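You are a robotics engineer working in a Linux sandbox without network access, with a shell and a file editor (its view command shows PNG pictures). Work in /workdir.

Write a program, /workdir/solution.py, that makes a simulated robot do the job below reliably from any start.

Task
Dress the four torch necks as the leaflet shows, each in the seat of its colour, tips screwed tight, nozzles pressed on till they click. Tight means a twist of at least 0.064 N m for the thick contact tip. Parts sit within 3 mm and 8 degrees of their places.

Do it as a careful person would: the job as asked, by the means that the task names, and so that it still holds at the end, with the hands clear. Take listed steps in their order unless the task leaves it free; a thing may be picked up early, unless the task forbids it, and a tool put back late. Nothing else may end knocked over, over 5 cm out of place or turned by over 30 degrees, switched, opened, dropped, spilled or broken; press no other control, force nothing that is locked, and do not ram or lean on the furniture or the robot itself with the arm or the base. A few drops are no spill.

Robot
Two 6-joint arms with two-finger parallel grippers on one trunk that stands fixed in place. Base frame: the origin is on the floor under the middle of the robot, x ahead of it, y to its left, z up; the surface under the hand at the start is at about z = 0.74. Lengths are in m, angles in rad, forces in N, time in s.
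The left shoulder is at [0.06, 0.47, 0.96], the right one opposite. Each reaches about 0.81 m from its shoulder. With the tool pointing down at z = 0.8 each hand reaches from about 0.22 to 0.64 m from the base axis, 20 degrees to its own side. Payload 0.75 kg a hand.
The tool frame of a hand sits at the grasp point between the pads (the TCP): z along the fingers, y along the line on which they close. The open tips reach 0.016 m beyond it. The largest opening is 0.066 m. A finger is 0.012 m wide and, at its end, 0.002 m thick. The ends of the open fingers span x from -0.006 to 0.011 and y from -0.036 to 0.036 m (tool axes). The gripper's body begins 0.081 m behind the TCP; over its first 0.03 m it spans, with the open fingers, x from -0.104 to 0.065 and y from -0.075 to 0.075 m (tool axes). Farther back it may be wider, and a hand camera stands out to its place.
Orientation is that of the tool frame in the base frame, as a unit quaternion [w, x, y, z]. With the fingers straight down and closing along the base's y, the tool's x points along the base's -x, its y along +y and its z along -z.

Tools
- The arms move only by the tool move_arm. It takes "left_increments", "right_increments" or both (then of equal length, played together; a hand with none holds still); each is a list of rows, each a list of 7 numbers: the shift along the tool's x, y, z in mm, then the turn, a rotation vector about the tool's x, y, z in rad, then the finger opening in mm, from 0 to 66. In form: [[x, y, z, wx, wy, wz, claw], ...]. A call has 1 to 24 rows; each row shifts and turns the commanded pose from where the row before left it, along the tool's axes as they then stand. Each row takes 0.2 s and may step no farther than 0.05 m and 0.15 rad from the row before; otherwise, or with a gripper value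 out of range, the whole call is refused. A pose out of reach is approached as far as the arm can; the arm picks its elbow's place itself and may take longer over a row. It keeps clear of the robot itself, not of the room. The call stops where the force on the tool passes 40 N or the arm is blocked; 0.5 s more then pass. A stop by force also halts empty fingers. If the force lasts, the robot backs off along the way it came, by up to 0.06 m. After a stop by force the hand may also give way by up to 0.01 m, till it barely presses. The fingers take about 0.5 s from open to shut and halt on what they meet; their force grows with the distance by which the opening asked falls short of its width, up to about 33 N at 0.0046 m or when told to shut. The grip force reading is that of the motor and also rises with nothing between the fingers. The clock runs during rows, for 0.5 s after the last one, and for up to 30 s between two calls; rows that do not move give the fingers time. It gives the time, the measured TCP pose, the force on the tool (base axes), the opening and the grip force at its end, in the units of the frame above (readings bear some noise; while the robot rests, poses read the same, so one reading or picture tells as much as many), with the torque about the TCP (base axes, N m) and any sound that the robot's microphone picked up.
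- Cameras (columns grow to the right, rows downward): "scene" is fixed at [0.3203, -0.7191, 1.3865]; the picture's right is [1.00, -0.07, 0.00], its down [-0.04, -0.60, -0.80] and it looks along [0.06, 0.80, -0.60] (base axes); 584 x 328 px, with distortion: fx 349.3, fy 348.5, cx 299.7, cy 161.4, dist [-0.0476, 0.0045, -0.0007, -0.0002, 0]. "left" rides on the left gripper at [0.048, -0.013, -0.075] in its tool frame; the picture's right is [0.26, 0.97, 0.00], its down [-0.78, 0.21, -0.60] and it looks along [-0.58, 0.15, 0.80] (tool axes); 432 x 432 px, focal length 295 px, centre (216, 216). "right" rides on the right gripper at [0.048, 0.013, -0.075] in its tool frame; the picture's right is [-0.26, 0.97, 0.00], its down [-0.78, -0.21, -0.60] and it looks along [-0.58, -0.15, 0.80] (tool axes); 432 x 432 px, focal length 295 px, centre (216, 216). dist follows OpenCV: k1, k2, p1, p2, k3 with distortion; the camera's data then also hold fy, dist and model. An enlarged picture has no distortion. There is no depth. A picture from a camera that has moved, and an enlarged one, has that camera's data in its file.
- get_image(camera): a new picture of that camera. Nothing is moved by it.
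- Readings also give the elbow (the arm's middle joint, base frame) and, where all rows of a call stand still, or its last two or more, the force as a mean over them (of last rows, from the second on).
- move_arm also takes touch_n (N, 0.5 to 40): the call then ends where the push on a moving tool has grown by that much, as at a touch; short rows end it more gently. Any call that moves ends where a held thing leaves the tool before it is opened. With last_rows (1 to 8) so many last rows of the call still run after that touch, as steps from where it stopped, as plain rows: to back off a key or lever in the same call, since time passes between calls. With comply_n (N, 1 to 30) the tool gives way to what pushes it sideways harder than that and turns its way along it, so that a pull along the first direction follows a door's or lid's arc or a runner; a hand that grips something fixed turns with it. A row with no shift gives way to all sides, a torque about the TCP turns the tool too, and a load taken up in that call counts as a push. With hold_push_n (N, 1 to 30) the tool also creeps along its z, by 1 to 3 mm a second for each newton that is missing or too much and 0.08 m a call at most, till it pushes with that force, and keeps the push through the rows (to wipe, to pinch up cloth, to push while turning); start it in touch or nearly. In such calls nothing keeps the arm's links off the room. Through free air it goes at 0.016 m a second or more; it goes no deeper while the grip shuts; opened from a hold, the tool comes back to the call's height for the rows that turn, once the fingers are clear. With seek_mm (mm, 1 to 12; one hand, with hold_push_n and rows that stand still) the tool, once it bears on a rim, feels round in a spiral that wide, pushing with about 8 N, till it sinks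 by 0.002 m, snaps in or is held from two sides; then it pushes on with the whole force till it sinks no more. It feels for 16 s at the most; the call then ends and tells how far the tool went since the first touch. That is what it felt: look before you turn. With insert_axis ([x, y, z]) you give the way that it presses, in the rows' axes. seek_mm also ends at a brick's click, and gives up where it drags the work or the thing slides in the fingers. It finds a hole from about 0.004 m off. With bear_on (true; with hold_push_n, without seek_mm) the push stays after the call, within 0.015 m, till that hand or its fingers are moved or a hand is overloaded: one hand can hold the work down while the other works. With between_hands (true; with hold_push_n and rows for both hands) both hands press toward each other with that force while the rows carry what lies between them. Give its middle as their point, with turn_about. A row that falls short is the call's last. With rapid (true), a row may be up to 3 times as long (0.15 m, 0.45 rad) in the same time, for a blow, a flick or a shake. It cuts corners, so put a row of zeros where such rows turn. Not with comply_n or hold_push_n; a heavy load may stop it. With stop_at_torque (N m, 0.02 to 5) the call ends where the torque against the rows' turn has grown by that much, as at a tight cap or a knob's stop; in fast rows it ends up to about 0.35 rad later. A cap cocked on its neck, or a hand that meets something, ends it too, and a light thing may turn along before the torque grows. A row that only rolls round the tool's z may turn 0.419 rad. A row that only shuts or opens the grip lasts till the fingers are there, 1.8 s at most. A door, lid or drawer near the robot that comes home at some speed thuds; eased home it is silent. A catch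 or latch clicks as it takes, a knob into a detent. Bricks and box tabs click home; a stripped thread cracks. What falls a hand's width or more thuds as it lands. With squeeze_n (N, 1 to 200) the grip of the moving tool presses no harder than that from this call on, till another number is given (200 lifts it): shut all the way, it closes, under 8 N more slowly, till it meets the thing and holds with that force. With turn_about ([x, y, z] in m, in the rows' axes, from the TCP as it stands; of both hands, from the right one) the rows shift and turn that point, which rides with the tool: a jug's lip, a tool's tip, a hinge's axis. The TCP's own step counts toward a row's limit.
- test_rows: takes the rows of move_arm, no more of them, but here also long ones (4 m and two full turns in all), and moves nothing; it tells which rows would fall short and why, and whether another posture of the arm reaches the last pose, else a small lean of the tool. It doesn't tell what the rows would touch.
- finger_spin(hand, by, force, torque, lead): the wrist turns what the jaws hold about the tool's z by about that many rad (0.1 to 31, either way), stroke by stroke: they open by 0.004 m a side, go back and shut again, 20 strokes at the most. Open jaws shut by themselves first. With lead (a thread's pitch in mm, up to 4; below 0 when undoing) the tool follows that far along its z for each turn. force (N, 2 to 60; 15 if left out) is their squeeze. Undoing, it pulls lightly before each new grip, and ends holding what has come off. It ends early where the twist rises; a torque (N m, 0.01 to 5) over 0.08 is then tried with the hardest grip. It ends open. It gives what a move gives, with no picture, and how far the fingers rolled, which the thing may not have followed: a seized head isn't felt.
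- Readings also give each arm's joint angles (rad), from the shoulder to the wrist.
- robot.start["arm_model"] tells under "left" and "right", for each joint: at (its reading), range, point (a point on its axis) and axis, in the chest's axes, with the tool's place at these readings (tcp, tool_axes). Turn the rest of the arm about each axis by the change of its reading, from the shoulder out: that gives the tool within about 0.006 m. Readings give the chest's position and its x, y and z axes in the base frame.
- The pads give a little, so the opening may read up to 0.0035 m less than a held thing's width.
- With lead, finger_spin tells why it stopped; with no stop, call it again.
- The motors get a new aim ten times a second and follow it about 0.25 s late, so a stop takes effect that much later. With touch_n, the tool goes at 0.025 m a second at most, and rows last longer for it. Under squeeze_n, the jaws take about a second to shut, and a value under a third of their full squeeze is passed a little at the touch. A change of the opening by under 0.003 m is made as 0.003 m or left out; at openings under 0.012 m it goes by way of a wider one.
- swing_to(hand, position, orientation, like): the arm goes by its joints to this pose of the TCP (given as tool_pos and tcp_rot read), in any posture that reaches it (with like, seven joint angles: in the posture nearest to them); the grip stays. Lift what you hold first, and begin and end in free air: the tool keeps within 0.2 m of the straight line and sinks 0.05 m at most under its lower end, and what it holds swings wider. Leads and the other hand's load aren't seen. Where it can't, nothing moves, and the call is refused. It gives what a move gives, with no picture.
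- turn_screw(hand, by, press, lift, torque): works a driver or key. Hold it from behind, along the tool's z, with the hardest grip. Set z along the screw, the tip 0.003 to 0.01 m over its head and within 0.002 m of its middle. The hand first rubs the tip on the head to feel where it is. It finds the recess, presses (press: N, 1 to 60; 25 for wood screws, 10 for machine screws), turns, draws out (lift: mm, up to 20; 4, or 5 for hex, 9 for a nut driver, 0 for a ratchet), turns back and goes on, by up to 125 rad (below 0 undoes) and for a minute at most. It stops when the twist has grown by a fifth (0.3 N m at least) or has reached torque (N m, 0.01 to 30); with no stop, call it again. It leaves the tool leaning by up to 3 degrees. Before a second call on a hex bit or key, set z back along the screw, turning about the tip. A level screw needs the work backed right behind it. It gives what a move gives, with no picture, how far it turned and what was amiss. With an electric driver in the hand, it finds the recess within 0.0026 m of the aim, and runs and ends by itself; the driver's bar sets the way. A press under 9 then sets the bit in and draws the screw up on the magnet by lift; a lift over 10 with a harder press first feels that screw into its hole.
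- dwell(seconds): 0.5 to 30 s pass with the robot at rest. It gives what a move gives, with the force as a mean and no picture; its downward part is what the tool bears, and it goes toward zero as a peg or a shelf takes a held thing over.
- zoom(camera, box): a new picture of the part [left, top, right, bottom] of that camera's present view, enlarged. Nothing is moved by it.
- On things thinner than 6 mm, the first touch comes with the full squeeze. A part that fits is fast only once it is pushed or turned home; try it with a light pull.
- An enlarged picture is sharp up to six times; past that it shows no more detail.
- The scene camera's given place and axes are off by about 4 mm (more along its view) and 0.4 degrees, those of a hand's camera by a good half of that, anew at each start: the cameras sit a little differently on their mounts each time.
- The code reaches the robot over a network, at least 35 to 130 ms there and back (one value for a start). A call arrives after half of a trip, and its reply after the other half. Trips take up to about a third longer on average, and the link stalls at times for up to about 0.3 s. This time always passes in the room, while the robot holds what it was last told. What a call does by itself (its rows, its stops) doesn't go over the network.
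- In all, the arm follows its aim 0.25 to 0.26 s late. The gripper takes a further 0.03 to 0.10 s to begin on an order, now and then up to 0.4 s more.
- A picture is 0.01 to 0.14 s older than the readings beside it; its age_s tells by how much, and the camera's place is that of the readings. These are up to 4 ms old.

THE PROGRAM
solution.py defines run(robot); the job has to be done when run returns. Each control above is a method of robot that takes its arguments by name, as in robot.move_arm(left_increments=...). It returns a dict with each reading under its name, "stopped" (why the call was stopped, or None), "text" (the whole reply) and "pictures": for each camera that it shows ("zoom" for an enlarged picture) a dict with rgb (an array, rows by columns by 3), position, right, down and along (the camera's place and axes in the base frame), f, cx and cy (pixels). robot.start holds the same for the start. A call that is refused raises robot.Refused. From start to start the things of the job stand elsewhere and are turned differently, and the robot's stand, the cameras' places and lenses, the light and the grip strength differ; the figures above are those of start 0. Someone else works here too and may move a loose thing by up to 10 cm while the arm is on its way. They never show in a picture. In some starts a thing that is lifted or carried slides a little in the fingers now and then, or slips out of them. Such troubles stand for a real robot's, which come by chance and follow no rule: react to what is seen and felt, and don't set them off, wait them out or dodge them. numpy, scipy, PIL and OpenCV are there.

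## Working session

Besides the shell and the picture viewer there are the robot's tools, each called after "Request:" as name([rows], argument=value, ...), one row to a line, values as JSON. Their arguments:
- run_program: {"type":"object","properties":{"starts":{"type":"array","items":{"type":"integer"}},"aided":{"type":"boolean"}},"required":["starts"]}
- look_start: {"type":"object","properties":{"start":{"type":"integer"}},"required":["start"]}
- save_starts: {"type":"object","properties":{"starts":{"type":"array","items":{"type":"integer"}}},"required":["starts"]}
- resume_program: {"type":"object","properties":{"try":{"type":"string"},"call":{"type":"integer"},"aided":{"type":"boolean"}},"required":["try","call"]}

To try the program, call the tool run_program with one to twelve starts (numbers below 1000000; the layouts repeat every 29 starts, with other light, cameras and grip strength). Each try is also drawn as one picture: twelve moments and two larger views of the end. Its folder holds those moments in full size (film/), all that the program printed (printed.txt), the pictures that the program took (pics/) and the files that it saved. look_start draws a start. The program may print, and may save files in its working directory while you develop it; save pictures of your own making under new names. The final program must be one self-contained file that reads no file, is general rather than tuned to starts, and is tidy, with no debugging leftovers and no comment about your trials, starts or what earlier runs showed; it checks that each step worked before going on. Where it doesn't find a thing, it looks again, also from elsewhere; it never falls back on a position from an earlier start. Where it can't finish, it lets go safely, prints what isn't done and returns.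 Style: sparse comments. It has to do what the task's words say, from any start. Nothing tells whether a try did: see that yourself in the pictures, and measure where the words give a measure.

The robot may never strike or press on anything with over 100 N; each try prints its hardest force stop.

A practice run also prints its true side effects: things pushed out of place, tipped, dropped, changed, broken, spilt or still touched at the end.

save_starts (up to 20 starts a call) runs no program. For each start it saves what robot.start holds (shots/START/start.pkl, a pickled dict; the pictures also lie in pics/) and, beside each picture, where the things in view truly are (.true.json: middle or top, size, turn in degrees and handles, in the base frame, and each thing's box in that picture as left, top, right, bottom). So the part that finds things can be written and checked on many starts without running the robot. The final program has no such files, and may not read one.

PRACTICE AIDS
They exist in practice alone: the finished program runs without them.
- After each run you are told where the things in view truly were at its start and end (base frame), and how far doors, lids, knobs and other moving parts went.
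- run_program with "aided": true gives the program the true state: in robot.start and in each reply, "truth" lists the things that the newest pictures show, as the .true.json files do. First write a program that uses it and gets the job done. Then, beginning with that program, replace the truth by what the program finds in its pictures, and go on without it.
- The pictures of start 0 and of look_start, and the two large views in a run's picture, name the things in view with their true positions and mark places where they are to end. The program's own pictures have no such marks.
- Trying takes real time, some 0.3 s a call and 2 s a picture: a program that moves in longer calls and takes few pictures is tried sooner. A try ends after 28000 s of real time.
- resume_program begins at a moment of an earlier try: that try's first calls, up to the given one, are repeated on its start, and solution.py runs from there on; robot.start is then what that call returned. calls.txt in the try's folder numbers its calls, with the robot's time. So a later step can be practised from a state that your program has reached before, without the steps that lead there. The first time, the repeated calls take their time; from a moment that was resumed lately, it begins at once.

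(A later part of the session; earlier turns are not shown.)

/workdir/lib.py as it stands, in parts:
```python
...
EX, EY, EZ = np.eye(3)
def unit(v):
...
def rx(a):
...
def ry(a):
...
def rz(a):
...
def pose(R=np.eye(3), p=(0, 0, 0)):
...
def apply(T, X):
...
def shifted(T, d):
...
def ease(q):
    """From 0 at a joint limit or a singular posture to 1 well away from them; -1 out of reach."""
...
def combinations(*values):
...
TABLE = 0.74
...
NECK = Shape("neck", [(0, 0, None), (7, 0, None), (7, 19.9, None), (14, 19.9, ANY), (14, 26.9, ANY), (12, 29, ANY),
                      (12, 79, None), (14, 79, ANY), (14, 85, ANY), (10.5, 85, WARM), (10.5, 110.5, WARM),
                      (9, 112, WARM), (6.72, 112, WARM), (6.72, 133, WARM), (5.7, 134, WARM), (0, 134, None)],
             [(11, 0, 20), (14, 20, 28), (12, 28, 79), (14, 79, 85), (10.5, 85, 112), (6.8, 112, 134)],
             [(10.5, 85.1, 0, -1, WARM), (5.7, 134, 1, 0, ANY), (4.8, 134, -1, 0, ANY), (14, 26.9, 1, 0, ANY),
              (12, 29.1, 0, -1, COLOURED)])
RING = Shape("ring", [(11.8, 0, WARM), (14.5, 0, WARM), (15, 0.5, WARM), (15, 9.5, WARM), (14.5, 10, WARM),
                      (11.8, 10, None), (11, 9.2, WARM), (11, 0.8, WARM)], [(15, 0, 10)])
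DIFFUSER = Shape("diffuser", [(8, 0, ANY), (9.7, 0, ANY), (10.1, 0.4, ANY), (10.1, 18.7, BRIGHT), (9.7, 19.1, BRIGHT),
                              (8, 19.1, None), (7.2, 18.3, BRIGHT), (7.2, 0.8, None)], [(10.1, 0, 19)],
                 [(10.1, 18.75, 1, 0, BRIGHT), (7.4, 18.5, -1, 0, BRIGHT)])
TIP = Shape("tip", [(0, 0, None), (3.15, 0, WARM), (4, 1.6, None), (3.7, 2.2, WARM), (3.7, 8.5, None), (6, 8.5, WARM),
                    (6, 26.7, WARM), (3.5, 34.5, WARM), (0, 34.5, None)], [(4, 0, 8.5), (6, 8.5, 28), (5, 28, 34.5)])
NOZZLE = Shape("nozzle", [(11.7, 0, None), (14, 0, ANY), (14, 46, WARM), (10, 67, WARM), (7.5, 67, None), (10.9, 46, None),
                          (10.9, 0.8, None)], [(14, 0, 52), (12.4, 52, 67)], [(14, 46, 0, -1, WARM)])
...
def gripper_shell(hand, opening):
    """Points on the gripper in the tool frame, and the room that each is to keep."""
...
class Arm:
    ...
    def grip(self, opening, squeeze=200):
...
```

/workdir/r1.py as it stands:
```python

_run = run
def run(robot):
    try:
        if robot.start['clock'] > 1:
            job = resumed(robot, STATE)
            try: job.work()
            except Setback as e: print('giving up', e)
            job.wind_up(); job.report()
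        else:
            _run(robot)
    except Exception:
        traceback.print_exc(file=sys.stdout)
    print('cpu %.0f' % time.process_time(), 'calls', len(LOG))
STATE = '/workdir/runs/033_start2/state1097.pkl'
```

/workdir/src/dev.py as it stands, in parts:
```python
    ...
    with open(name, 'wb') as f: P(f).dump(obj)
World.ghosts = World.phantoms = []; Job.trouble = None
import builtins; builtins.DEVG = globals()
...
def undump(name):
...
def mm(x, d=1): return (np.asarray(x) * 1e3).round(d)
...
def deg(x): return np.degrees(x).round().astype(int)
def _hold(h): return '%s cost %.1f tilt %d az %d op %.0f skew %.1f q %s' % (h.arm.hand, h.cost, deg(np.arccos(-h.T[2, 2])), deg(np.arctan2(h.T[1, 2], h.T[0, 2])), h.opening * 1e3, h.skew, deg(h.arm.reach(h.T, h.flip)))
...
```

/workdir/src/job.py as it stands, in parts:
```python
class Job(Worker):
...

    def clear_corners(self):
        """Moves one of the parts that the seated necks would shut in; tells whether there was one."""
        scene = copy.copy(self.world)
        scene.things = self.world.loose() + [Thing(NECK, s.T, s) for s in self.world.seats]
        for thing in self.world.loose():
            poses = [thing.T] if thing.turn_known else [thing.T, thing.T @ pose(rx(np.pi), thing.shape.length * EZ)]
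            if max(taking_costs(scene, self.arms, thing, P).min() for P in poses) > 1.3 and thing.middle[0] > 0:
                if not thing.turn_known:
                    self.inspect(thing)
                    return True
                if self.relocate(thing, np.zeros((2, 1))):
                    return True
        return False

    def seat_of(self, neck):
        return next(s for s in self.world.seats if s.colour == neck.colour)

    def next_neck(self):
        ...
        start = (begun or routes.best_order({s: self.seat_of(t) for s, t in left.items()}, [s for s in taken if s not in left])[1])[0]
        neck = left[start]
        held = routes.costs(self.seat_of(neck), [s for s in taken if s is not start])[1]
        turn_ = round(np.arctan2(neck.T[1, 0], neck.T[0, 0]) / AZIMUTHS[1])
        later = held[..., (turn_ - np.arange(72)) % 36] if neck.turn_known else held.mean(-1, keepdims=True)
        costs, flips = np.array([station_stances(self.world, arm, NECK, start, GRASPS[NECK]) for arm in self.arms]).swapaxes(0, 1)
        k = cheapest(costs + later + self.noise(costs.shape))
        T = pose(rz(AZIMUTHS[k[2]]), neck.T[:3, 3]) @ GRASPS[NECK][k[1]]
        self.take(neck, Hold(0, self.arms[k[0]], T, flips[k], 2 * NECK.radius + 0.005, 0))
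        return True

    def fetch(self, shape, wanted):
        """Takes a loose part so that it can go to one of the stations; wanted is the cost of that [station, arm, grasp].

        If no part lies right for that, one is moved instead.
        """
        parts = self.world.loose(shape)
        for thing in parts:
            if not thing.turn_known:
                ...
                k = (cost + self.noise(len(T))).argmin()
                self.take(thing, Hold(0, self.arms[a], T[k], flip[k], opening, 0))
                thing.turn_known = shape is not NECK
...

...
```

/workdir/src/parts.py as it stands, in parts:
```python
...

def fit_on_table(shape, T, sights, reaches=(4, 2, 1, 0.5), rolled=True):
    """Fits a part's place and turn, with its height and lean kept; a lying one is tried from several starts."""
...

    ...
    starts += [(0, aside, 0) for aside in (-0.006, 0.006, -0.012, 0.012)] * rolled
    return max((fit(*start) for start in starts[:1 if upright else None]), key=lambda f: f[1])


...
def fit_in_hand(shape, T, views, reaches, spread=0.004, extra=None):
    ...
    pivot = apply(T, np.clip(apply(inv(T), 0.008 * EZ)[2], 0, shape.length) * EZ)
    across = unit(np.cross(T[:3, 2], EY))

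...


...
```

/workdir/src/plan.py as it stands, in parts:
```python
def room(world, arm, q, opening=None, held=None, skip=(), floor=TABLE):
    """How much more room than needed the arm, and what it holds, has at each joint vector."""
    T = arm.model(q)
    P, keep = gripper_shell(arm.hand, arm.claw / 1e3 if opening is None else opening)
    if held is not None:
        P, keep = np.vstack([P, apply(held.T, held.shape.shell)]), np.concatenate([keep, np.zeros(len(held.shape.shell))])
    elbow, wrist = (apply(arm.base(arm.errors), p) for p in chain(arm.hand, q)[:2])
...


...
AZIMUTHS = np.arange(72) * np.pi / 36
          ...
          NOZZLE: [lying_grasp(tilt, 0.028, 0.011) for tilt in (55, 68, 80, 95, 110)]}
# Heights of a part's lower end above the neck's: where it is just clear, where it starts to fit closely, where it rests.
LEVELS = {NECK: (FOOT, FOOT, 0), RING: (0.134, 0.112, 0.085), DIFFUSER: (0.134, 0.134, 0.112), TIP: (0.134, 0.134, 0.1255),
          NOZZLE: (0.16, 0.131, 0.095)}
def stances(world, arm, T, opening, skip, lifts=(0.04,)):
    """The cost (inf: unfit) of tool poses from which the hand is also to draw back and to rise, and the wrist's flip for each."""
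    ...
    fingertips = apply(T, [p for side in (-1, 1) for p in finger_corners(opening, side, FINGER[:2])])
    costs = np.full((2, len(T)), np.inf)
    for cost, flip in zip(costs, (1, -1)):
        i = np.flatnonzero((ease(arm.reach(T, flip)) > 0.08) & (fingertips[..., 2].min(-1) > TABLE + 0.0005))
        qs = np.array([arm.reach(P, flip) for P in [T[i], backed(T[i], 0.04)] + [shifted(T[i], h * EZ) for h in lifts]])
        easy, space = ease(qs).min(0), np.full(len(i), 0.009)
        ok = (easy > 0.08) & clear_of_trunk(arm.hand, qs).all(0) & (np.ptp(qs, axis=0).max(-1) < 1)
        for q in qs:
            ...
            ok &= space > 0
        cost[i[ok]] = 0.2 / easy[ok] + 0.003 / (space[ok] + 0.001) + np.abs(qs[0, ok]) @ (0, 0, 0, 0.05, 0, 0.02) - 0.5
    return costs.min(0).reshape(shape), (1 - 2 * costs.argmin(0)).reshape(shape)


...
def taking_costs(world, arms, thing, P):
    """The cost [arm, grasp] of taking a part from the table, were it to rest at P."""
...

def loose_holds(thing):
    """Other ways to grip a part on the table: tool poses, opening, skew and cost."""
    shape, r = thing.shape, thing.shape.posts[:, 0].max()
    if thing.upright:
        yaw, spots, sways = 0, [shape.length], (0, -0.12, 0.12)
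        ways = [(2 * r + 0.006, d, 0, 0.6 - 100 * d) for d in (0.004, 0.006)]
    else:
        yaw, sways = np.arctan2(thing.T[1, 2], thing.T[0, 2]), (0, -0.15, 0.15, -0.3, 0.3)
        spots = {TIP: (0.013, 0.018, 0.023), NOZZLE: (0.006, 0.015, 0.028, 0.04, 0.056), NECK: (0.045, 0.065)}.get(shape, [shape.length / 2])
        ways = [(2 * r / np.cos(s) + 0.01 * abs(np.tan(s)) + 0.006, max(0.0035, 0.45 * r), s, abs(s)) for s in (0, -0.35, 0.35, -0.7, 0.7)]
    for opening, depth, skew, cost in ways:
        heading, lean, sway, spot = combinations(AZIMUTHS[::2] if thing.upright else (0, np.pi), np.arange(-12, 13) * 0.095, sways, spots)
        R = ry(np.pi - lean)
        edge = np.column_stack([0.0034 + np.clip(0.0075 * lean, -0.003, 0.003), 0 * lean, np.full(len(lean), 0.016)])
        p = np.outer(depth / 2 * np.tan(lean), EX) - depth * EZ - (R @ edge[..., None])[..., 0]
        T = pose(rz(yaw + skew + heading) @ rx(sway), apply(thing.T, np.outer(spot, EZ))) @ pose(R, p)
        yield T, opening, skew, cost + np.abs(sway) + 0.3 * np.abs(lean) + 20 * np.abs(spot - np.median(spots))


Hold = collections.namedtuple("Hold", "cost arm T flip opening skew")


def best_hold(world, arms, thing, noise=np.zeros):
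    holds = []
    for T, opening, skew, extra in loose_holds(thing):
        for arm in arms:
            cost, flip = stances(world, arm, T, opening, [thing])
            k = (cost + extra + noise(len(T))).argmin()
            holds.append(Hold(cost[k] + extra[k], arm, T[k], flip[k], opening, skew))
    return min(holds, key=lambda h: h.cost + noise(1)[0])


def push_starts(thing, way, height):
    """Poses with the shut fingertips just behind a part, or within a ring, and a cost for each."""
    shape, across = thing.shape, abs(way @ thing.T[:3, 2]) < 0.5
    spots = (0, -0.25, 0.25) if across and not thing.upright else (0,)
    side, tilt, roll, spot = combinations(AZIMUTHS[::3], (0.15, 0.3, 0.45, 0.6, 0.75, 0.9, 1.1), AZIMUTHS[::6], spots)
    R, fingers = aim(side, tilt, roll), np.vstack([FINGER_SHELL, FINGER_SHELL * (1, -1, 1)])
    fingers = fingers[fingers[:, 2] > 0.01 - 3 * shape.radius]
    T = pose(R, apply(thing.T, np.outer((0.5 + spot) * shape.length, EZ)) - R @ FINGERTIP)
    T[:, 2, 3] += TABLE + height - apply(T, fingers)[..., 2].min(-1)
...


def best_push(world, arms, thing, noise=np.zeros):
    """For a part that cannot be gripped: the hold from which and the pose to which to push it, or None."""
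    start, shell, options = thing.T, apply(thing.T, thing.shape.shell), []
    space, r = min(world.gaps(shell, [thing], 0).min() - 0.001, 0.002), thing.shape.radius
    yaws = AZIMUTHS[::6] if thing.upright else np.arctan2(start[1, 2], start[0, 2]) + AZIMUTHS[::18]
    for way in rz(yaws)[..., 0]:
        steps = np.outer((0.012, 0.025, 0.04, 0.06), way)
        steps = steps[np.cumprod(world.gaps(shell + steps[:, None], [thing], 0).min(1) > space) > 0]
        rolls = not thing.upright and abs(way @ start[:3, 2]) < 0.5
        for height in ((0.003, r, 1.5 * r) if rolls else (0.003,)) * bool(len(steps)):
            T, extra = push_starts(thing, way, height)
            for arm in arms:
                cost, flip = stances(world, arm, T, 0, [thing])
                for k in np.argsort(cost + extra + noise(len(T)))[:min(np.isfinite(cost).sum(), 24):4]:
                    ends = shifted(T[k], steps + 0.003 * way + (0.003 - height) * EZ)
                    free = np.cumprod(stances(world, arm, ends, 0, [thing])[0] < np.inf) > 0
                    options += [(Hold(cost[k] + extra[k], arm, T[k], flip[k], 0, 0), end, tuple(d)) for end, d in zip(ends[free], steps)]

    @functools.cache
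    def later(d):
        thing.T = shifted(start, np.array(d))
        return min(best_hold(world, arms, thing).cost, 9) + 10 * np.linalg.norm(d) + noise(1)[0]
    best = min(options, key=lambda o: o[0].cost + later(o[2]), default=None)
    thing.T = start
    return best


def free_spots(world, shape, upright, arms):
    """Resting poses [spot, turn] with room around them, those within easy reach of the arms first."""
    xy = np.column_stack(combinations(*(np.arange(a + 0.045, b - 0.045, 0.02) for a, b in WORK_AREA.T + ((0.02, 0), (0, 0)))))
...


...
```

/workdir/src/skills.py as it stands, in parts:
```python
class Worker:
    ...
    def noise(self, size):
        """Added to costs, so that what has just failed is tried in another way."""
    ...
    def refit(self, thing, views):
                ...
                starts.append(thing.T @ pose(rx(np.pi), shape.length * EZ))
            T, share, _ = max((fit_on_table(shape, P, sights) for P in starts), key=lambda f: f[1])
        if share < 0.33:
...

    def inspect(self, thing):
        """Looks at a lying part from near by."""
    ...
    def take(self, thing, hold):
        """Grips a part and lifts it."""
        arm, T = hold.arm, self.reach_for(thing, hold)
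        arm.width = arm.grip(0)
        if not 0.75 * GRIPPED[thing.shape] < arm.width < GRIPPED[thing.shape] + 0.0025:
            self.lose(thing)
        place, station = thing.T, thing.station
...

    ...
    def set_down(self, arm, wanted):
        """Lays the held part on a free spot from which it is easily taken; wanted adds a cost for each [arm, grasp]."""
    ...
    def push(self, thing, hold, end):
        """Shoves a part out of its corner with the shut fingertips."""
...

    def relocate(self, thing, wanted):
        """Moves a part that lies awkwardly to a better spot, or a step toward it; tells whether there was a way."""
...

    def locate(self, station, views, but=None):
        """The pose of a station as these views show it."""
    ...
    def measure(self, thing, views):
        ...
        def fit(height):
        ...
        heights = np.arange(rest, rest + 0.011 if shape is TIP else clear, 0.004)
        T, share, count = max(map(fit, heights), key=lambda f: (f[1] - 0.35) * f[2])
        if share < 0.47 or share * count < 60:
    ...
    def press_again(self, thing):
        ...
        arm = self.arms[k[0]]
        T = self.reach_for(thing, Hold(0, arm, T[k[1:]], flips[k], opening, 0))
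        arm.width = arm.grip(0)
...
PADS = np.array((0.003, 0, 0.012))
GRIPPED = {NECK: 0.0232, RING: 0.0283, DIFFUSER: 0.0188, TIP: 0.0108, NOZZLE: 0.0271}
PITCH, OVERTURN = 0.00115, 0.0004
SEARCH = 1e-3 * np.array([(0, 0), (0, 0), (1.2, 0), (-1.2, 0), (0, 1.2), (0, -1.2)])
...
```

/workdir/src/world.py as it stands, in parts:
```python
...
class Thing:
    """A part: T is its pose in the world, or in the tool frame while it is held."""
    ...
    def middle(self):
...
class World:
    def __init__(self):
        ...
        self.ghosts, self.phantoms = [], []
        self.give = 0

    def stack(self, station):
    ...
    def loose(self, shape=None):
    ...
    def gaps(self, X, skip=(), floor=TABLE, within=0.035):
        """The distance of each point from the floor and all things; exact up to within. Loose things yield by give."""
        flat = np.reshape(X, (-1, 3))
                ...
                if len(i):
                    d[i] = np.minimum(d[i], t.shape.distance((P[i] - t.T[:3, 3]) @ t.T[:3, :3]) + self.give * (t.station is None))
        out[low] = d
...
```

```bash
cd /workdir && for s in 16 7; do grep -v sight runs/037_start$s/notes.txt | cut -c1-150 | grep -B1 -A7 "skew -\?0.7" | head -30; done; cat t31.py
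```

```text
#121 209 SURVEY [('r', 75, 179), ('r', -101, 131), ('r', -86, 186), ('r', -190, -181), ('n', 93, -289), ('n', -118, -239), ('n', -92, -157), ('n', 54,
#121 209 TAKE nozzle [  54. -126.  754.] right cost 2.1 tilt 14 az 77 op 51 skew 0.7 q [ 38  62  45   8  66 -79]
#124 220   table nozzle 0.68/249 [-1.7 -0.7 19.4]
#134 232   width 28.1
#134 232 SETDOWN nozzle
#135 232   hand nozzle 0.26/240 [  -5.8    2.7    0.2   -5.6 -163.2  -51.1] 
#136 238 !! SETBACK the nozzle has slipped < send follow travel set_down relocate
#136 238   travel missed [ 60  26 107 -10  59 148] [ 57  30  97  -7  61 113]
#136 238 RECOVER
#98 198   table nozzle 0.88/252 [-3.8  0.9  1.5]
#98 198 TAKE nozzle [  64. -102.  754.] right cost 2.7 tilt 28 az 51 op 51 skew -0.7 q [36 64 46 10 42 -4]
#101 206   table nozzle 0.67/218 [ 0.7  0.8 -7.7]
#112 219 !! SETBACK the nozzle has slipped < send follow glide take relocate
#112 219   letgo [  56. -133.  754.] err [-18.3   9.8  39.3] op 0.023 clicks 0
#114 221   width 28.3
#114 221 RECOVER
#114 221 TAKE nozzle [ 76.  52. 754.] left cost 1.5 tilt 28 az -27 op 51 skew -0.7 q [-39  63  48  10  41 -39]
#117 229   table nozzle 0.88/202 [  3.5  -4.9 107.7]
#124 238   width 26.9
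#124 238 SETDOWN nozzle
#125 238   hand nozzle 0.76/215 [ -2.3   0.4   2.6  10.5 -13.8  20.7] 
#134 253   sink [-0.2 -0.2 -0.1] F [-1.1, 1.0, 1.1] op 0.0269
#134 253   letgo [-23. 359. 754.] err [-0.3  0.1 -0.6] op 0.0269 clicks 0
#136 256 INSPECT nozzle [-54. 348. 754.]
--
#160 293   table diffuser 0.73/210 [-2.3 -1.5  0. ]
#160 293 TAKE nozzle [  65. -101.  754.] right cost 2.6 tilt 28 az 50 op 51 skew -0.7 q [36 64 45  9 42 -3]
#162 299   table nozzle 0.13/252 [  5.1  -3.4 -20.8]
#162 299 !! SETBACK the nozzle is not where it was seen < lose refit reach_for take relocate
#162 299   width 18.8
#162 299 RECOVER
#180 325 SURVEY [('r', -228, -269), ('r', -176, 155), ('r', -168, -151), ('r', -71, -117), ('n', -54, 348), ('n', 69, -106), ('n', -34, -168), ('n', -
#180 325 TAKE nozzle [  69. -106.  754.] right cost 1.4 tilt 23 az 25 op 51 skew -0.7 q [38 61 50 -7 45 37]
#183 338   table nozzle 0.74/199 [  0.4   0.4 -15. ]
#192 349   width 26.9
#192 349 SETDOWN nozzle
#193 349   hand nozzle 0.61/229 [ -0.3  -1.9   4.   -8.1 -62.5 -22.4] 
#199 359   sink [ 1.3 -0.2 -0.5] F [-0.1, -0.9, 1.0] op 0.0269
#199 359   letgo [-100. -305.  754.] err [ 1.3 -0.2 -0.3] op 0.0269 clicks 0
import re,sys
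exec(open('/workdir/lib.py').read())
a,b=int(sys.argv[2]),int(sys.argv[3])
for l in open(sys.argv[1]+'/moves.txt'):
    m=re.match(r'#(\d+) ([\d.]+) (\w) n(\d+) p \[(.*?)\] q \[(.*?)\] F \[(.*?)\] M \[(.*?)\] op (\S+) (\S+)(.*)',l)
    if not m or not a<=int(m[1])<=b: continue
    q=np.radians([float(x) for x in m[6].split()]); T=fk('left' if m[3]=='l' else 'right',q)
    print(m[1],m[2],m[3],'n'+m[4],'az %.0f tilt %.0f'%(np.degrees(np.arctan2(T[1,2],T[0,2])),np.degrees(np.arccos(-T[2,2]))),'p',' '.join(m[5].split()),'q',*deg(q),'F',m[7].replace(',',''),'Mz',m[8].split(',')[2],'op',m[9],m[10],re.sub(r"[{}']|squeeze_n|stop_at_",'',m[11])[:60])
```

```bash
cd /workdir && cp -r src src_old5 && python - <<'E'
import re
def sub(f,a,b,n=1):
    s=open(f).read(); assert s.count(a)>=1,(f,a); open(f,'w').write(s.replace(a,b) if n==0 else s.replace(a,b,n))
P='src/plan.py'
sub(P,"""    P, keep = gripper_shell(arm.hand, arm.claw / 1e3 if opening is None else opening)
""","""    P, keep = gripper_shell(arm.hand, arm.claw / 1e3 if opening is None else opening)
    keep = keep * (1 - 2 * world.daring)
""")
sub(P,"""    costs = np.full((2, len(T)), np.inf)
    for cost, flip in zip(costs, (1, -1)):
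        i = np.flatnonzero((ease(arm.reach(T, flip)) > 0.08) &""","""    costs, least = np.full((2, len(T)), np.inf), 0.08 - 0.07 * world.daring
    for cost, flip in zip(costs, (1, -1)):
        i = np.flatnonzero((ease(arm.reach(T, flip)) > least) &""")
sub(P,"ok = (easy > 0.08) &","ok = (easy > least) &")
sub(P,"cost[i[ok]] = 0.2 / easy[ok] +","cost[i[ok]] = 0.2 / (easy[ok] + 0.08 - least) +")
a=open(P).read(); i=a.index('def loose_holds'); k=a.index('def push_starts')
a=a[:i]+'''def loose_holds(thing):
    """Other ways to grip a part on the table: tool poses, their costs, the opening, the skew and the width that is gripped."""
    shape, r = thing.shape, thing.shape.posts[:, 0].max()
    yaw, width = np.arctan2(thing.T[1, 2], thing.T[0, 2]), GRIPPED[shape]

    def poses(headings, leans, sways, spots, depth):
        heading, lean, sway, spot = combinations(headings, np.linspace(-1.14, 1.14, leans), sways, spots)
        R = ry(np.pi - lean)
        edge = np.column_stack([0.0034 + np.clip(0.0075 * lean, -0.003, 0.003), 0 * lean, np.full(len(lean), 0.016)])
        p = np.outer(depth / 2 * np.tan(lean), EX) - depth * EZ - (R @ edge[..., None])[..., 0]
        T = pose(rz(heading) @ rx(sway), apply(thing.T, np.outer(spot, EZ))) @ pose(R, p)
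        return T, np.abs(sway) + 0.3 * np.abs(lean) + 20 * np.abs(spot - np.median(spots))
    if thing.upright:
        for depth in (0.003, 0.0045, 0.006):
            T, cost = poses(AZIMUTHS[::2], 49, (0, -0.15, 0.15), [shape.length], depth)
            yield T, cost + 200 * (0.006 - depth), 2 * r + 0.006, 0, width
        return
    spots = {TIP: (0.013, 0.018, 0.023), NOZZLE: (0.006, 0.015, 0.028, 0.04, 0.056), NECK: (0.045, 0.065)}.get(shape, [shape.length / 2])
    for skew in (0, -0.35, 0.35, -0.7, 0.7):
        T, cost = poses(yaw + skew + AZIMUTHS[::36], 25, (0, -0.15, 0.15, -0.3, 0.3), spots, max(0.0035, 0.45 * r))
        yield T, cost + 2 * skew ** 2, 2 * r / np.cos(skew) + 0.01 * abs(np.tan(skew)) + 0.006, skew, width
    if shape is TIP:
        for skew in (0, -0.15, 0.15):
            T, cost = poses(yaw + skew + AZIMUTHS[18::36], 25, [0], [shape.length / 2], 0.0035)
            yield T, cost + 0.4 + 3 * abs(skew), shape.length + 0.008, skew, shape.length - 0.001


Hold = collections.namedtuple("Hold", "cost arm T flip opening skew width", defaults=(0, None))


def best_hold(world, arms, thing, noise=np.zeros):
    holds = []
    for T, extra, opening, skew, width in loose_holds(thing):
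        for arm in arms:
            cost, flip = stances(world, arm, T, opening, [thing])
            k = (cost + extra + noise(len(T))).argmin()
            holds.append(Hold(cost[k] + extra[k], arm, T[k], flip[k], opening, skew, width))
    return min(holds, key=lambda h: h.cost + noise(1)[0])


'''+a[k:]
i=a.index('def best_push'); k=a.index('def free_spots')
a=a[:i]+'''def best_push(world, arms, thing, noise=np.zeros):
    """For a part that cannot be gripped: the hold from which and the pose to which to push it."""
    start, shell, options = thing.T, apply(thing.T, thing.shape.shell), []
    space, r = min(world.gaps(shell, [thing], 0).min() - 0.001, 0.002), thing.shape.radius

    @functools.cache
    def later(d):
        thing.T = shifted(start, np.array(d))
        cost, reach = best_hold(world, arms, thing).cost, min(np.linalg.norm(thing.middle - arm.shoulder) for arm in arms)
        thing.T = start
        stuck = 10 + 30 * max(reach - 0.65, 0) - 60 * world.gaps(shell + d, [thing], 0).mean()
        return min(cost + 10 * np.linalg.norm(d), stuck) + noise(1)[0]
    yaws = AZIMUTHS[::6] if thing.upright else np.arctan2(start[1, 2], start[0, 2]) + AZIMUTHS[::18]
    for way in rz(yaws)[..., 0]:
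        steps = np.outer((0.012, 0.025, 0.04, 0.06), way)
        steps = steps[np.cumprod(world.gaps(shell + steps[:, None], [thing], 0).min(1) > space) > 0]
        rolls = not thing.upright and abs(way @ start[:3, 2]) < 0.5
        for height in ((0.003, r, 1.5 * r) if rolls else (0.003,)) * bool(len(steps)):
            T, extra = push_starts(thing, way, height)
            for arm in arms:
                cost, flip = stances(world, arm, T, 0, [thing])
                for k in np.argsort(cost + extra + noise(len(T)))[:min(np.isfinite(cost).sum(), 24):4]:
                    ends = shifted(T[k], steps + 0.003 * way + (0.003 - height) * EZ)
                    free = np.cumprod(stances(world, arm, ends, 0, [thing])[0] < np.inf) > 0
                    options += [(Hold(cost[k] + extra[k] + later(tuple(d)), arm, T[k], flip[k], 0), end) for end, d in zip(ends[free], steps)]
    return min(options, key=lambda o: o[0].cost, default=(Hold(np.inf, *[None] * 4), None))


'''+a[k:]
a=a.replace('''# Heights of a part's lower end''','''GRIPPED = {NECK: 0.0232, RING: 0.0283, DIFFUSER: 0.0188, TIP: 0.0108, NOZZLE: 0.0271}
# Heights of a part's lower end''')
open(P,'w').write(a)
S='src/skills.py'
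sub(S,"GRIPPED = {NECK: 0.0232, RING: 0.0283, DIFFUSER: 0.0188, TIP: 0.0108, NOZZLE: 0.0271}\n","")
sub(S,"""        arm.width = arm.grip(0)
        if not 0.75 * GRIPPED[thing.shape] < arm.width < GRIPPED[thing.shape] + 0.0025:
""","""        arm.width, width = arm.grip(0), hold.width or GRIPPED[thing.shape]
        if not 0.75 * width < arm.width < width + (0.0008 if hold.skew else 0.0025):
""")
a=open(S).read(); i=a.index('    def relocate'); k=a.index('    def locate')
a=a[:i]+'''    def ways_to_move(self, thing):
        """Holds and pushes for a part that lies awkwardly; the margins shrink till there is a fair one."""
        ways = []
        for daring in (0, 0.5, 1):
            with self.world.dare(daring):
                found = [(best_hold(self.world, self.arms, thing, self.noise), None)]
                if found[0][0].cost > 3.5 - self.doubt / 2:
                    found.append(best_push(self.world, self.arms, thing, self.noise))
            ways += [(hold.cost + 2 * daring, daring, hold, end) for hold, end in found]
            if min(way[0] for way in ways) < 5:
                break
        return sorted(ways, key=lambda way: way[0])

    def relocate(self, thing, wanted):
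        """Moves a part that lies awkwardly to a better spot, or a step toward it; tells whether there was a way."""
        cost, daring, hold, end = self.ways_to_move(thing)[0]
        if cost == np.inf:
            return False
        with self.world.dare(daring):
            self.take(thing, hold) if end is None else self.push(thing, hold, end)
        if hold.arm.held:
            self.set_down(hold.arm, wanted)
        return True

'''+a[k:]
a=a.replace("max((fit_on_table(shape, P, sights) for P in starts), key=lambda f: f[1])","max((fit_on_table(shape, P, sights) for P in starts), key=support)")
a=a.replace("max(map(fit, heights), key=lambda f: (f[1] - 0.35) * f[2])","max(map(fit, heights), key=support)")
a=a.replace("flips[k], opening, 0))","flips[k], opening))")
open(S,'w').write(a)
sub('src/parts.py',"for start in starts[:1 if upright else None]), key=lambda f: f[1])","for start in starts[:1 if upright else None]), key=support)")
sub('src/parts.py',"def fit_on_table(","""def support(fit):
    \"\"\"How many more edge points a fit has found than chance would.\"\"\"
    return (fit[1] - 0.35) * fit[2]


def fit_on_table(""")
sub('src/parts.py',"unit(np.cross(T[:3, 2], EY))","unit(np.cross(T[:3, 2], EY + 1e-6 * EX))")
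W='src/world.py'
sub(W,"        self.give = 0\n","""        self.daring = 0

    @contextlib.contextmanager
    def dare(self, daring):
        \"\"\"Plans with smaller margins, from 0 to 1: loose things may be nudged, and joints go near their limits.\"\"\"
        self.daring = daring
        try:
            yield
        finally:
            self.daring = 0
""")
sub(W," Loose things yield by give.","")
sub(W,"self.give * (t.station is None)","0.007 * self.daring * (t.station is None)")
J='src/job.py'
sub(J,"2 * NECK.radius + 0.005, 0))","2 * NECK.radius + 0.005))")
sub(J,"flip[k], opening, 0))","flip[k], opening))")
sub('src/dev.py',"World.ghosts = World.phantoms = [];","World.ghosts = World.phantoms = []; World.daring = 0;")
E
grep -n "fit_on_table" src/*.py | cut -c1-160; ./mk r1.py; cat > t53.py <<'E'
exec(open('off.py').read())
from multiprocessing import Pool
def case(c):
    f,xy,seat,to=c
    j=undump('runs/%s.pkl'%f); w=j.world; t=min(w.loose(),key=lambda t:np.linalg.norm(t.middle[:2]*1e3-xy))
    if seat: w.things=w.loose()+[Thing(NECK,s.T,s) for s in w.seats]
    if to: t.T=shifted(t.T,np.array((*to,0))/1e3-t.middle*(1,1,0))
    t0=time.time(); ways=j.ways_to_move(t)
    out='%s %s %s yaw %d seat %d %.0fs'%(f,t,mm(t.middle[:2],0),deg(np.arctan2(t.T[1,2],t.T[0,2])),seat,time.time()-t0)
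    for c,d,h,e in ways[:2]:
        if c<99: out+='\n    %.1f dare %.1f %s %s'%(c,d,_hold(h),'' if e is None else 'push %s'%mm((e-h.T)[:3,3],0))
    return out
C=[('037_start13/state0131',(86,-17),0,None),('037_start13/state0131',(-51,-85),0,None),('037_start13/state0131',(-51,-85),1,None),('037_start13/state0131',(-50,79),1,None),
 (sorted(glob.glob('runs/037_start1/state*'))[-1][5:-4],(24,222),0,(7,210)),('036_start0/state0121',(119,-23),0,None),('036_start0/state0124',(119,-23),0,None),('036_start4/state0071',(50,25),0,None),('036_start1/state0146',(65,-113),0,None),('036_start0/state1227',(-45,21),0,None),(sorted(glob.glob('runs/037_start12/state*'))[-1][5:-4],(-22,-160),1,None)]
if __name__=='__main__':
    with Pool(6) as p: print('\n'.join(p.map(case,C,1)))
E
nproc; time OMP_NUM_THREADS=1 python t53.py
```

```text
src/dev.py:106:wrap_fn('fit_on_table', _table); wrap_fn('fit_in_hand', _hand); wrap_fn('fit_shifted', _shifted)
src/find.py:160:            fitted, share, _ = fit_on_table(shape, T, [sight(world, v) for v in best], (4, 2, 1.5), False)
src/parts.py:40:def fit_on_table(shape, T, sights, reaches=(4, 2, 1, 0.5), rolled=True):
src/skills.py:102:            T, share, _ = max((fit_on_table(shape, P, sights) for P in starts), key=support)
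2
037_start13/state0131 diffuser [ 86. -17.] yaw 0 seat 0 6s
    4.3 dare 0.5 left cost 3.3 tilt 47 az -38 op 26 skew 0.0 q [-40  68  42   3  26 -18] 
037_start13/state0131 nozzle [-51. -85.] yaw 91 seat 0 34s
037_start13/state0131 nozzle [-51. -85.] yaw 91 seat 1 40s
037_start13/state0131 tip [-50.  79.] yaw 61 seat 1 1s
    2.2 dare 0.0 left cost 2.2 tilt 49 az 21 op 30 skew -0.7 q [ -57   56   73   60   61 -117] 
037_start1/state0242 tip [  7. 210.] yaw 179 seat 0 45s
    11.5 dare 0.0 left cost 11.5 tilt 34 az 60 op 0 skew 0.0 q [-48  59  60  37  74  91] push [28. -0.  0.]
    12.3 dare 0.5 left cost 11.3 tilt 43 az 45 op 0 skew 0.0 q [-51  55  72  51  66 120] push [15. -0.  0.]
036_start0/state0121 nozzle [119. -23.] yaw -44 seat 0 30s
036_start0/state0124 nozzle [124. -29.] yaw -42 seat 0 29s
036_start4/state0071 tip [50. 25.] yaw 70 seat 0 11s
    4.2 dare 0.0 right cost 4.2 tilt 43 az 105 op 0 skew 0.0 q [ 24  61  58  52  64 -40] push [ 26. -10.  -6.]
036_start1/state0146 nozzle [  65. -113.] yaw -75 seat 0 1s
    1.9 dare 0.0 right cost 1.9 tilt 24 az 80 op 39 skew 0.3 q [23 63 47 23 62 64] 
036_start0/state1227 tip [-45.  21.] yaw 78 seat 0 19s
    3.5 dare 0.0 left cost 3.5 tilt 60 az -3 op 42 skew 0.1 q [-60  57  81 -88 -46  47] 
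    4.3 dare 0.0 right cost 4.3 tilt 43 az 30 op 0 skew 0.0 q [ 55  54  74 128 -22   8] push [-27.   6.  -6.]
037_start12/state0135 tip [ -22. -160.] yaw 50 seat 1 10s
    1.9 dare 0.0 right cost 1.9 tilt 43 az -15 op 0 skew 0.0 q [ 51  47  89 -65  45 141] push [ 11. -10.   0.]
real	0m45.674s
user	1m19.301s
sys	0m5.629s
```

```bash
cd /workdir && sed -i 's/((0.003, r, 1.5 \* r) if rolls/((0.003, r, 1.5 * r, 1.85 * r) if rolls/' src/plan.py && ./mk r1.py && cat > t52.py <<'E'
exec(open('t53.py').read().split("C=[")[0])
j=undump('runs/036_start0/state0121.pkl'); w=j.world
t=min(w.loose(),key=lambda t:np.linalg.norm(t.middle[:2]*1e3-(119,-23)))
print(mm(t.T[:3,3],0), mm(apply(t.T,0.067*EZ),0), [mm(a.shoulder,0) for a in j.arms], mm(w.leaflet.T[:2,3]), [(str(o),mm(o.middle[:2],0)) for o in w.loose() if np.linalg.norm(o.middle-t.middle)<0.12])
for arm in j.arms:
  for T,extra,op,skew,wd in loose_holds(t):
    for flip in (1,):
        q=arm.reach(T,flip); e=ease(q); ok=np.isfinite(q).all(1)
        i=np.flatnonzero(ok&(q[:,1]<1.4))
        if not len(i): continue
        r=room(w,arm,q[i],op,None,[t],TABLE-0.008)
        tilt=np.degrees(np.arccos(-T[i,2,2]))
        sc=np.minimum((r+.003)/0.003,(1.22-q[i,1])/0.03)
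        for k in np.argsort(-sc)[:1]:
            print(arm.hand,skew,'tilt %.0f'%tilt[k],'q',deg(q[i[k]]),'q1 %.3f ease %.2f room %.1f'%(q[i[k],1],e[i[k]],1e3*r[k]),'xaxis z %.2f'%T[i[k],2,0])
print(case(('037_start1/state0242',(24,222),1,(7,210))))
print(case(('037_start13/state0131',(-51,-85),0,None)))
print(case(('037_start13/state0131',(-51,-85),1,None)))
E
time python t52.py
```

```text
[ 95.  -0. 754.] [143. -47. 754.] [array([-470.,  453.,  958.]), array([-465., -489.,  959.])] [174.4  37.1] [('nozzle', array([119., -23.]))]
left 0 tilt 44 q [-38  71  38  -8  30   7] q1 1.239 ease -0.05 room -3.7 xaxis z -0.69
left -0.35 tilt 51 q [-36  71  42 -31  21  56] q1 1.239 ease -0.05 room -8.1 xaxis z -0.72
left 0.35 tilt 44 q [-40  70  39  13  28 -33] q1 1.230 ease -0.03 room -3.9 xaxis z -0.68
left -0.7 tilt 51 q [-31  78  28 -46  42 -96] q1 1.362 ease -0.35 room -13.0 xaxis z 0.72
left 0.7 tilt 46 q [-43  72  37  33  32 -72] q1 1.256 ease -0.09 room -4.5 xaxis z -0.66
037_start1/state0242 tip [  7. 210.] yaw 179 seat 1 14s
    5.4 dare 0.5 left cost 4.4 tilt 43 az 45 op 0 skew 0.0 q [-49  56  69  51  66 123] push [ -0. -15.  -8.]
    6.0 dare 1.0 left cost 4.0 tilt 52 az 30 op 0 skew 0.0 q [-51  52  82  69  57 116] push [ -0. -15.  -8.]
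037_start13/state0131 nozzle [-51. -85.] yaw 91 seat 0 7s
    2.9 dare 0.0 right cost 2.9 tilt 43 az -15 op 0 skew 0.0 q [ 58  56  64 -51  60 160] push [-28.  -0. -23.]
037_start13/state0131 nozzle [-51. -85.] yaw 91 seat 1 9s
    3.2 dare 0.0 right cost 3.2 tilt 34 az 0 op 0 skew 0.0 q [ 52  48  76 137 -38  -9] push [-15.  -0. -23.]
real	0m30.463s
user	0m30.063s
sys	0m1.191s
```

```bash
cd /workdir && python - <<'E'
def sub(f,a,b,n=1):
    s=open(f).read(); assert s.count(a)>=1,(f,a); open(f,'w').write(s.replace(a,b,n))
P='src/plan.py'
sub(P,"spots = (0, -0.25, 0.25) if across","spots = (0, -0.22, 0.22, -0.44, 0.44) if across")
sub(P,"(0.15, 0.3, 0.45, 0.6, 0.75, 0.9, 1.1), AZIMUTHS[::6], spots","(0.15, 0.3, 0.45, 0.6, 0.72, 0.82, 0.92, 1.1), AZIMUTHS[::6], spots")
J='src/job.py'
a=open(J).read(); i=a.index('    def clear_corners'); k=a.index('    def seat_of')
a=a[:i]+'''    def clear_corners(self):
        """Moves one of the parts that the seated necks would shut in; tells whether there was one."""
        later, kinds = copy.copy(self.world), list(LEVELS)
        for thing in self.world.loose():
            later.things = [t for t in self.world.loose() if kinds.index(t.shape) >= kinds.index(thing.shape)]
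            later.things += [Thing(shape, shifted(s.T, LEVELS[shape][2] * EZ), s) for s in self.world.seats for shape in kinds]
            poses = [thing.T] if thing.turn_known else [thing.T, thing.T @ pose(rx(np.pi), thing.shape.length * EZ)]
            if max(taking_costs(later, self.arms, thing, P).min() for P in poses) < 1.3:
                continue
            now, then = (self.ways_to_move(world, thing)[0][0] for world in (self.world, later))
            if now < then + 0.3 * (thing.middle[0] > 0) - 0.1:
                self.relocate(thing, np.zeros((2, 1))) if thing.turn_known else self.inspect(thing)
                return True
        return False

'''+a[k:]
open(J,'w').write(a)
S='src/skills.py'
a=open(S).read()
a=a.replace("def ways_to_move(self, thing):","def ways_to_move(self, world, thing):").replace("""            with self.world.dare(daring):
                found = [(best_hold(self.world,""","""            with world.dare(daring):
                found = [(best_hold(world,""").replace("found.append(best_push(self.world,","found.append(best_push(world,").replace("self.ways_to_move(thing)[0]","self.ways_to_move(self.world, thing)[0]")
open(S,'w').write(a)
E
sed -i 's/j.ways_to_move(t)/j.ways_to_move(w,t)/' t53.py; ./mk r1.py; cat > t52.py <<'E'
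exec(open('t53.py').read().split("C=[")[0])
print(case(('036_start0/state0121',(119,-23),0,None)))
print(case(('036_start0/state0124',(119,-23),0,None)))
E
time python t52.py
```

```text
036_start0/state0121 nozzle [119. -23.] yaw -44 seat 0 25s
    16.3 dare 1.0 left cost 14.3 tilt 53 az -60 op 0 skew 0.0 q [-31  67  47 -52  29   3] push [-10. -11. -23.]
036_start0/state0124 nozzle [124. -29.] yaw -42 seat 0 25s
real	0m50.833s
user	0m45.203s
sys	0m5.764s
```

```bash
cd /workdir && ./mk r1.py
```

```text
(no output)
```

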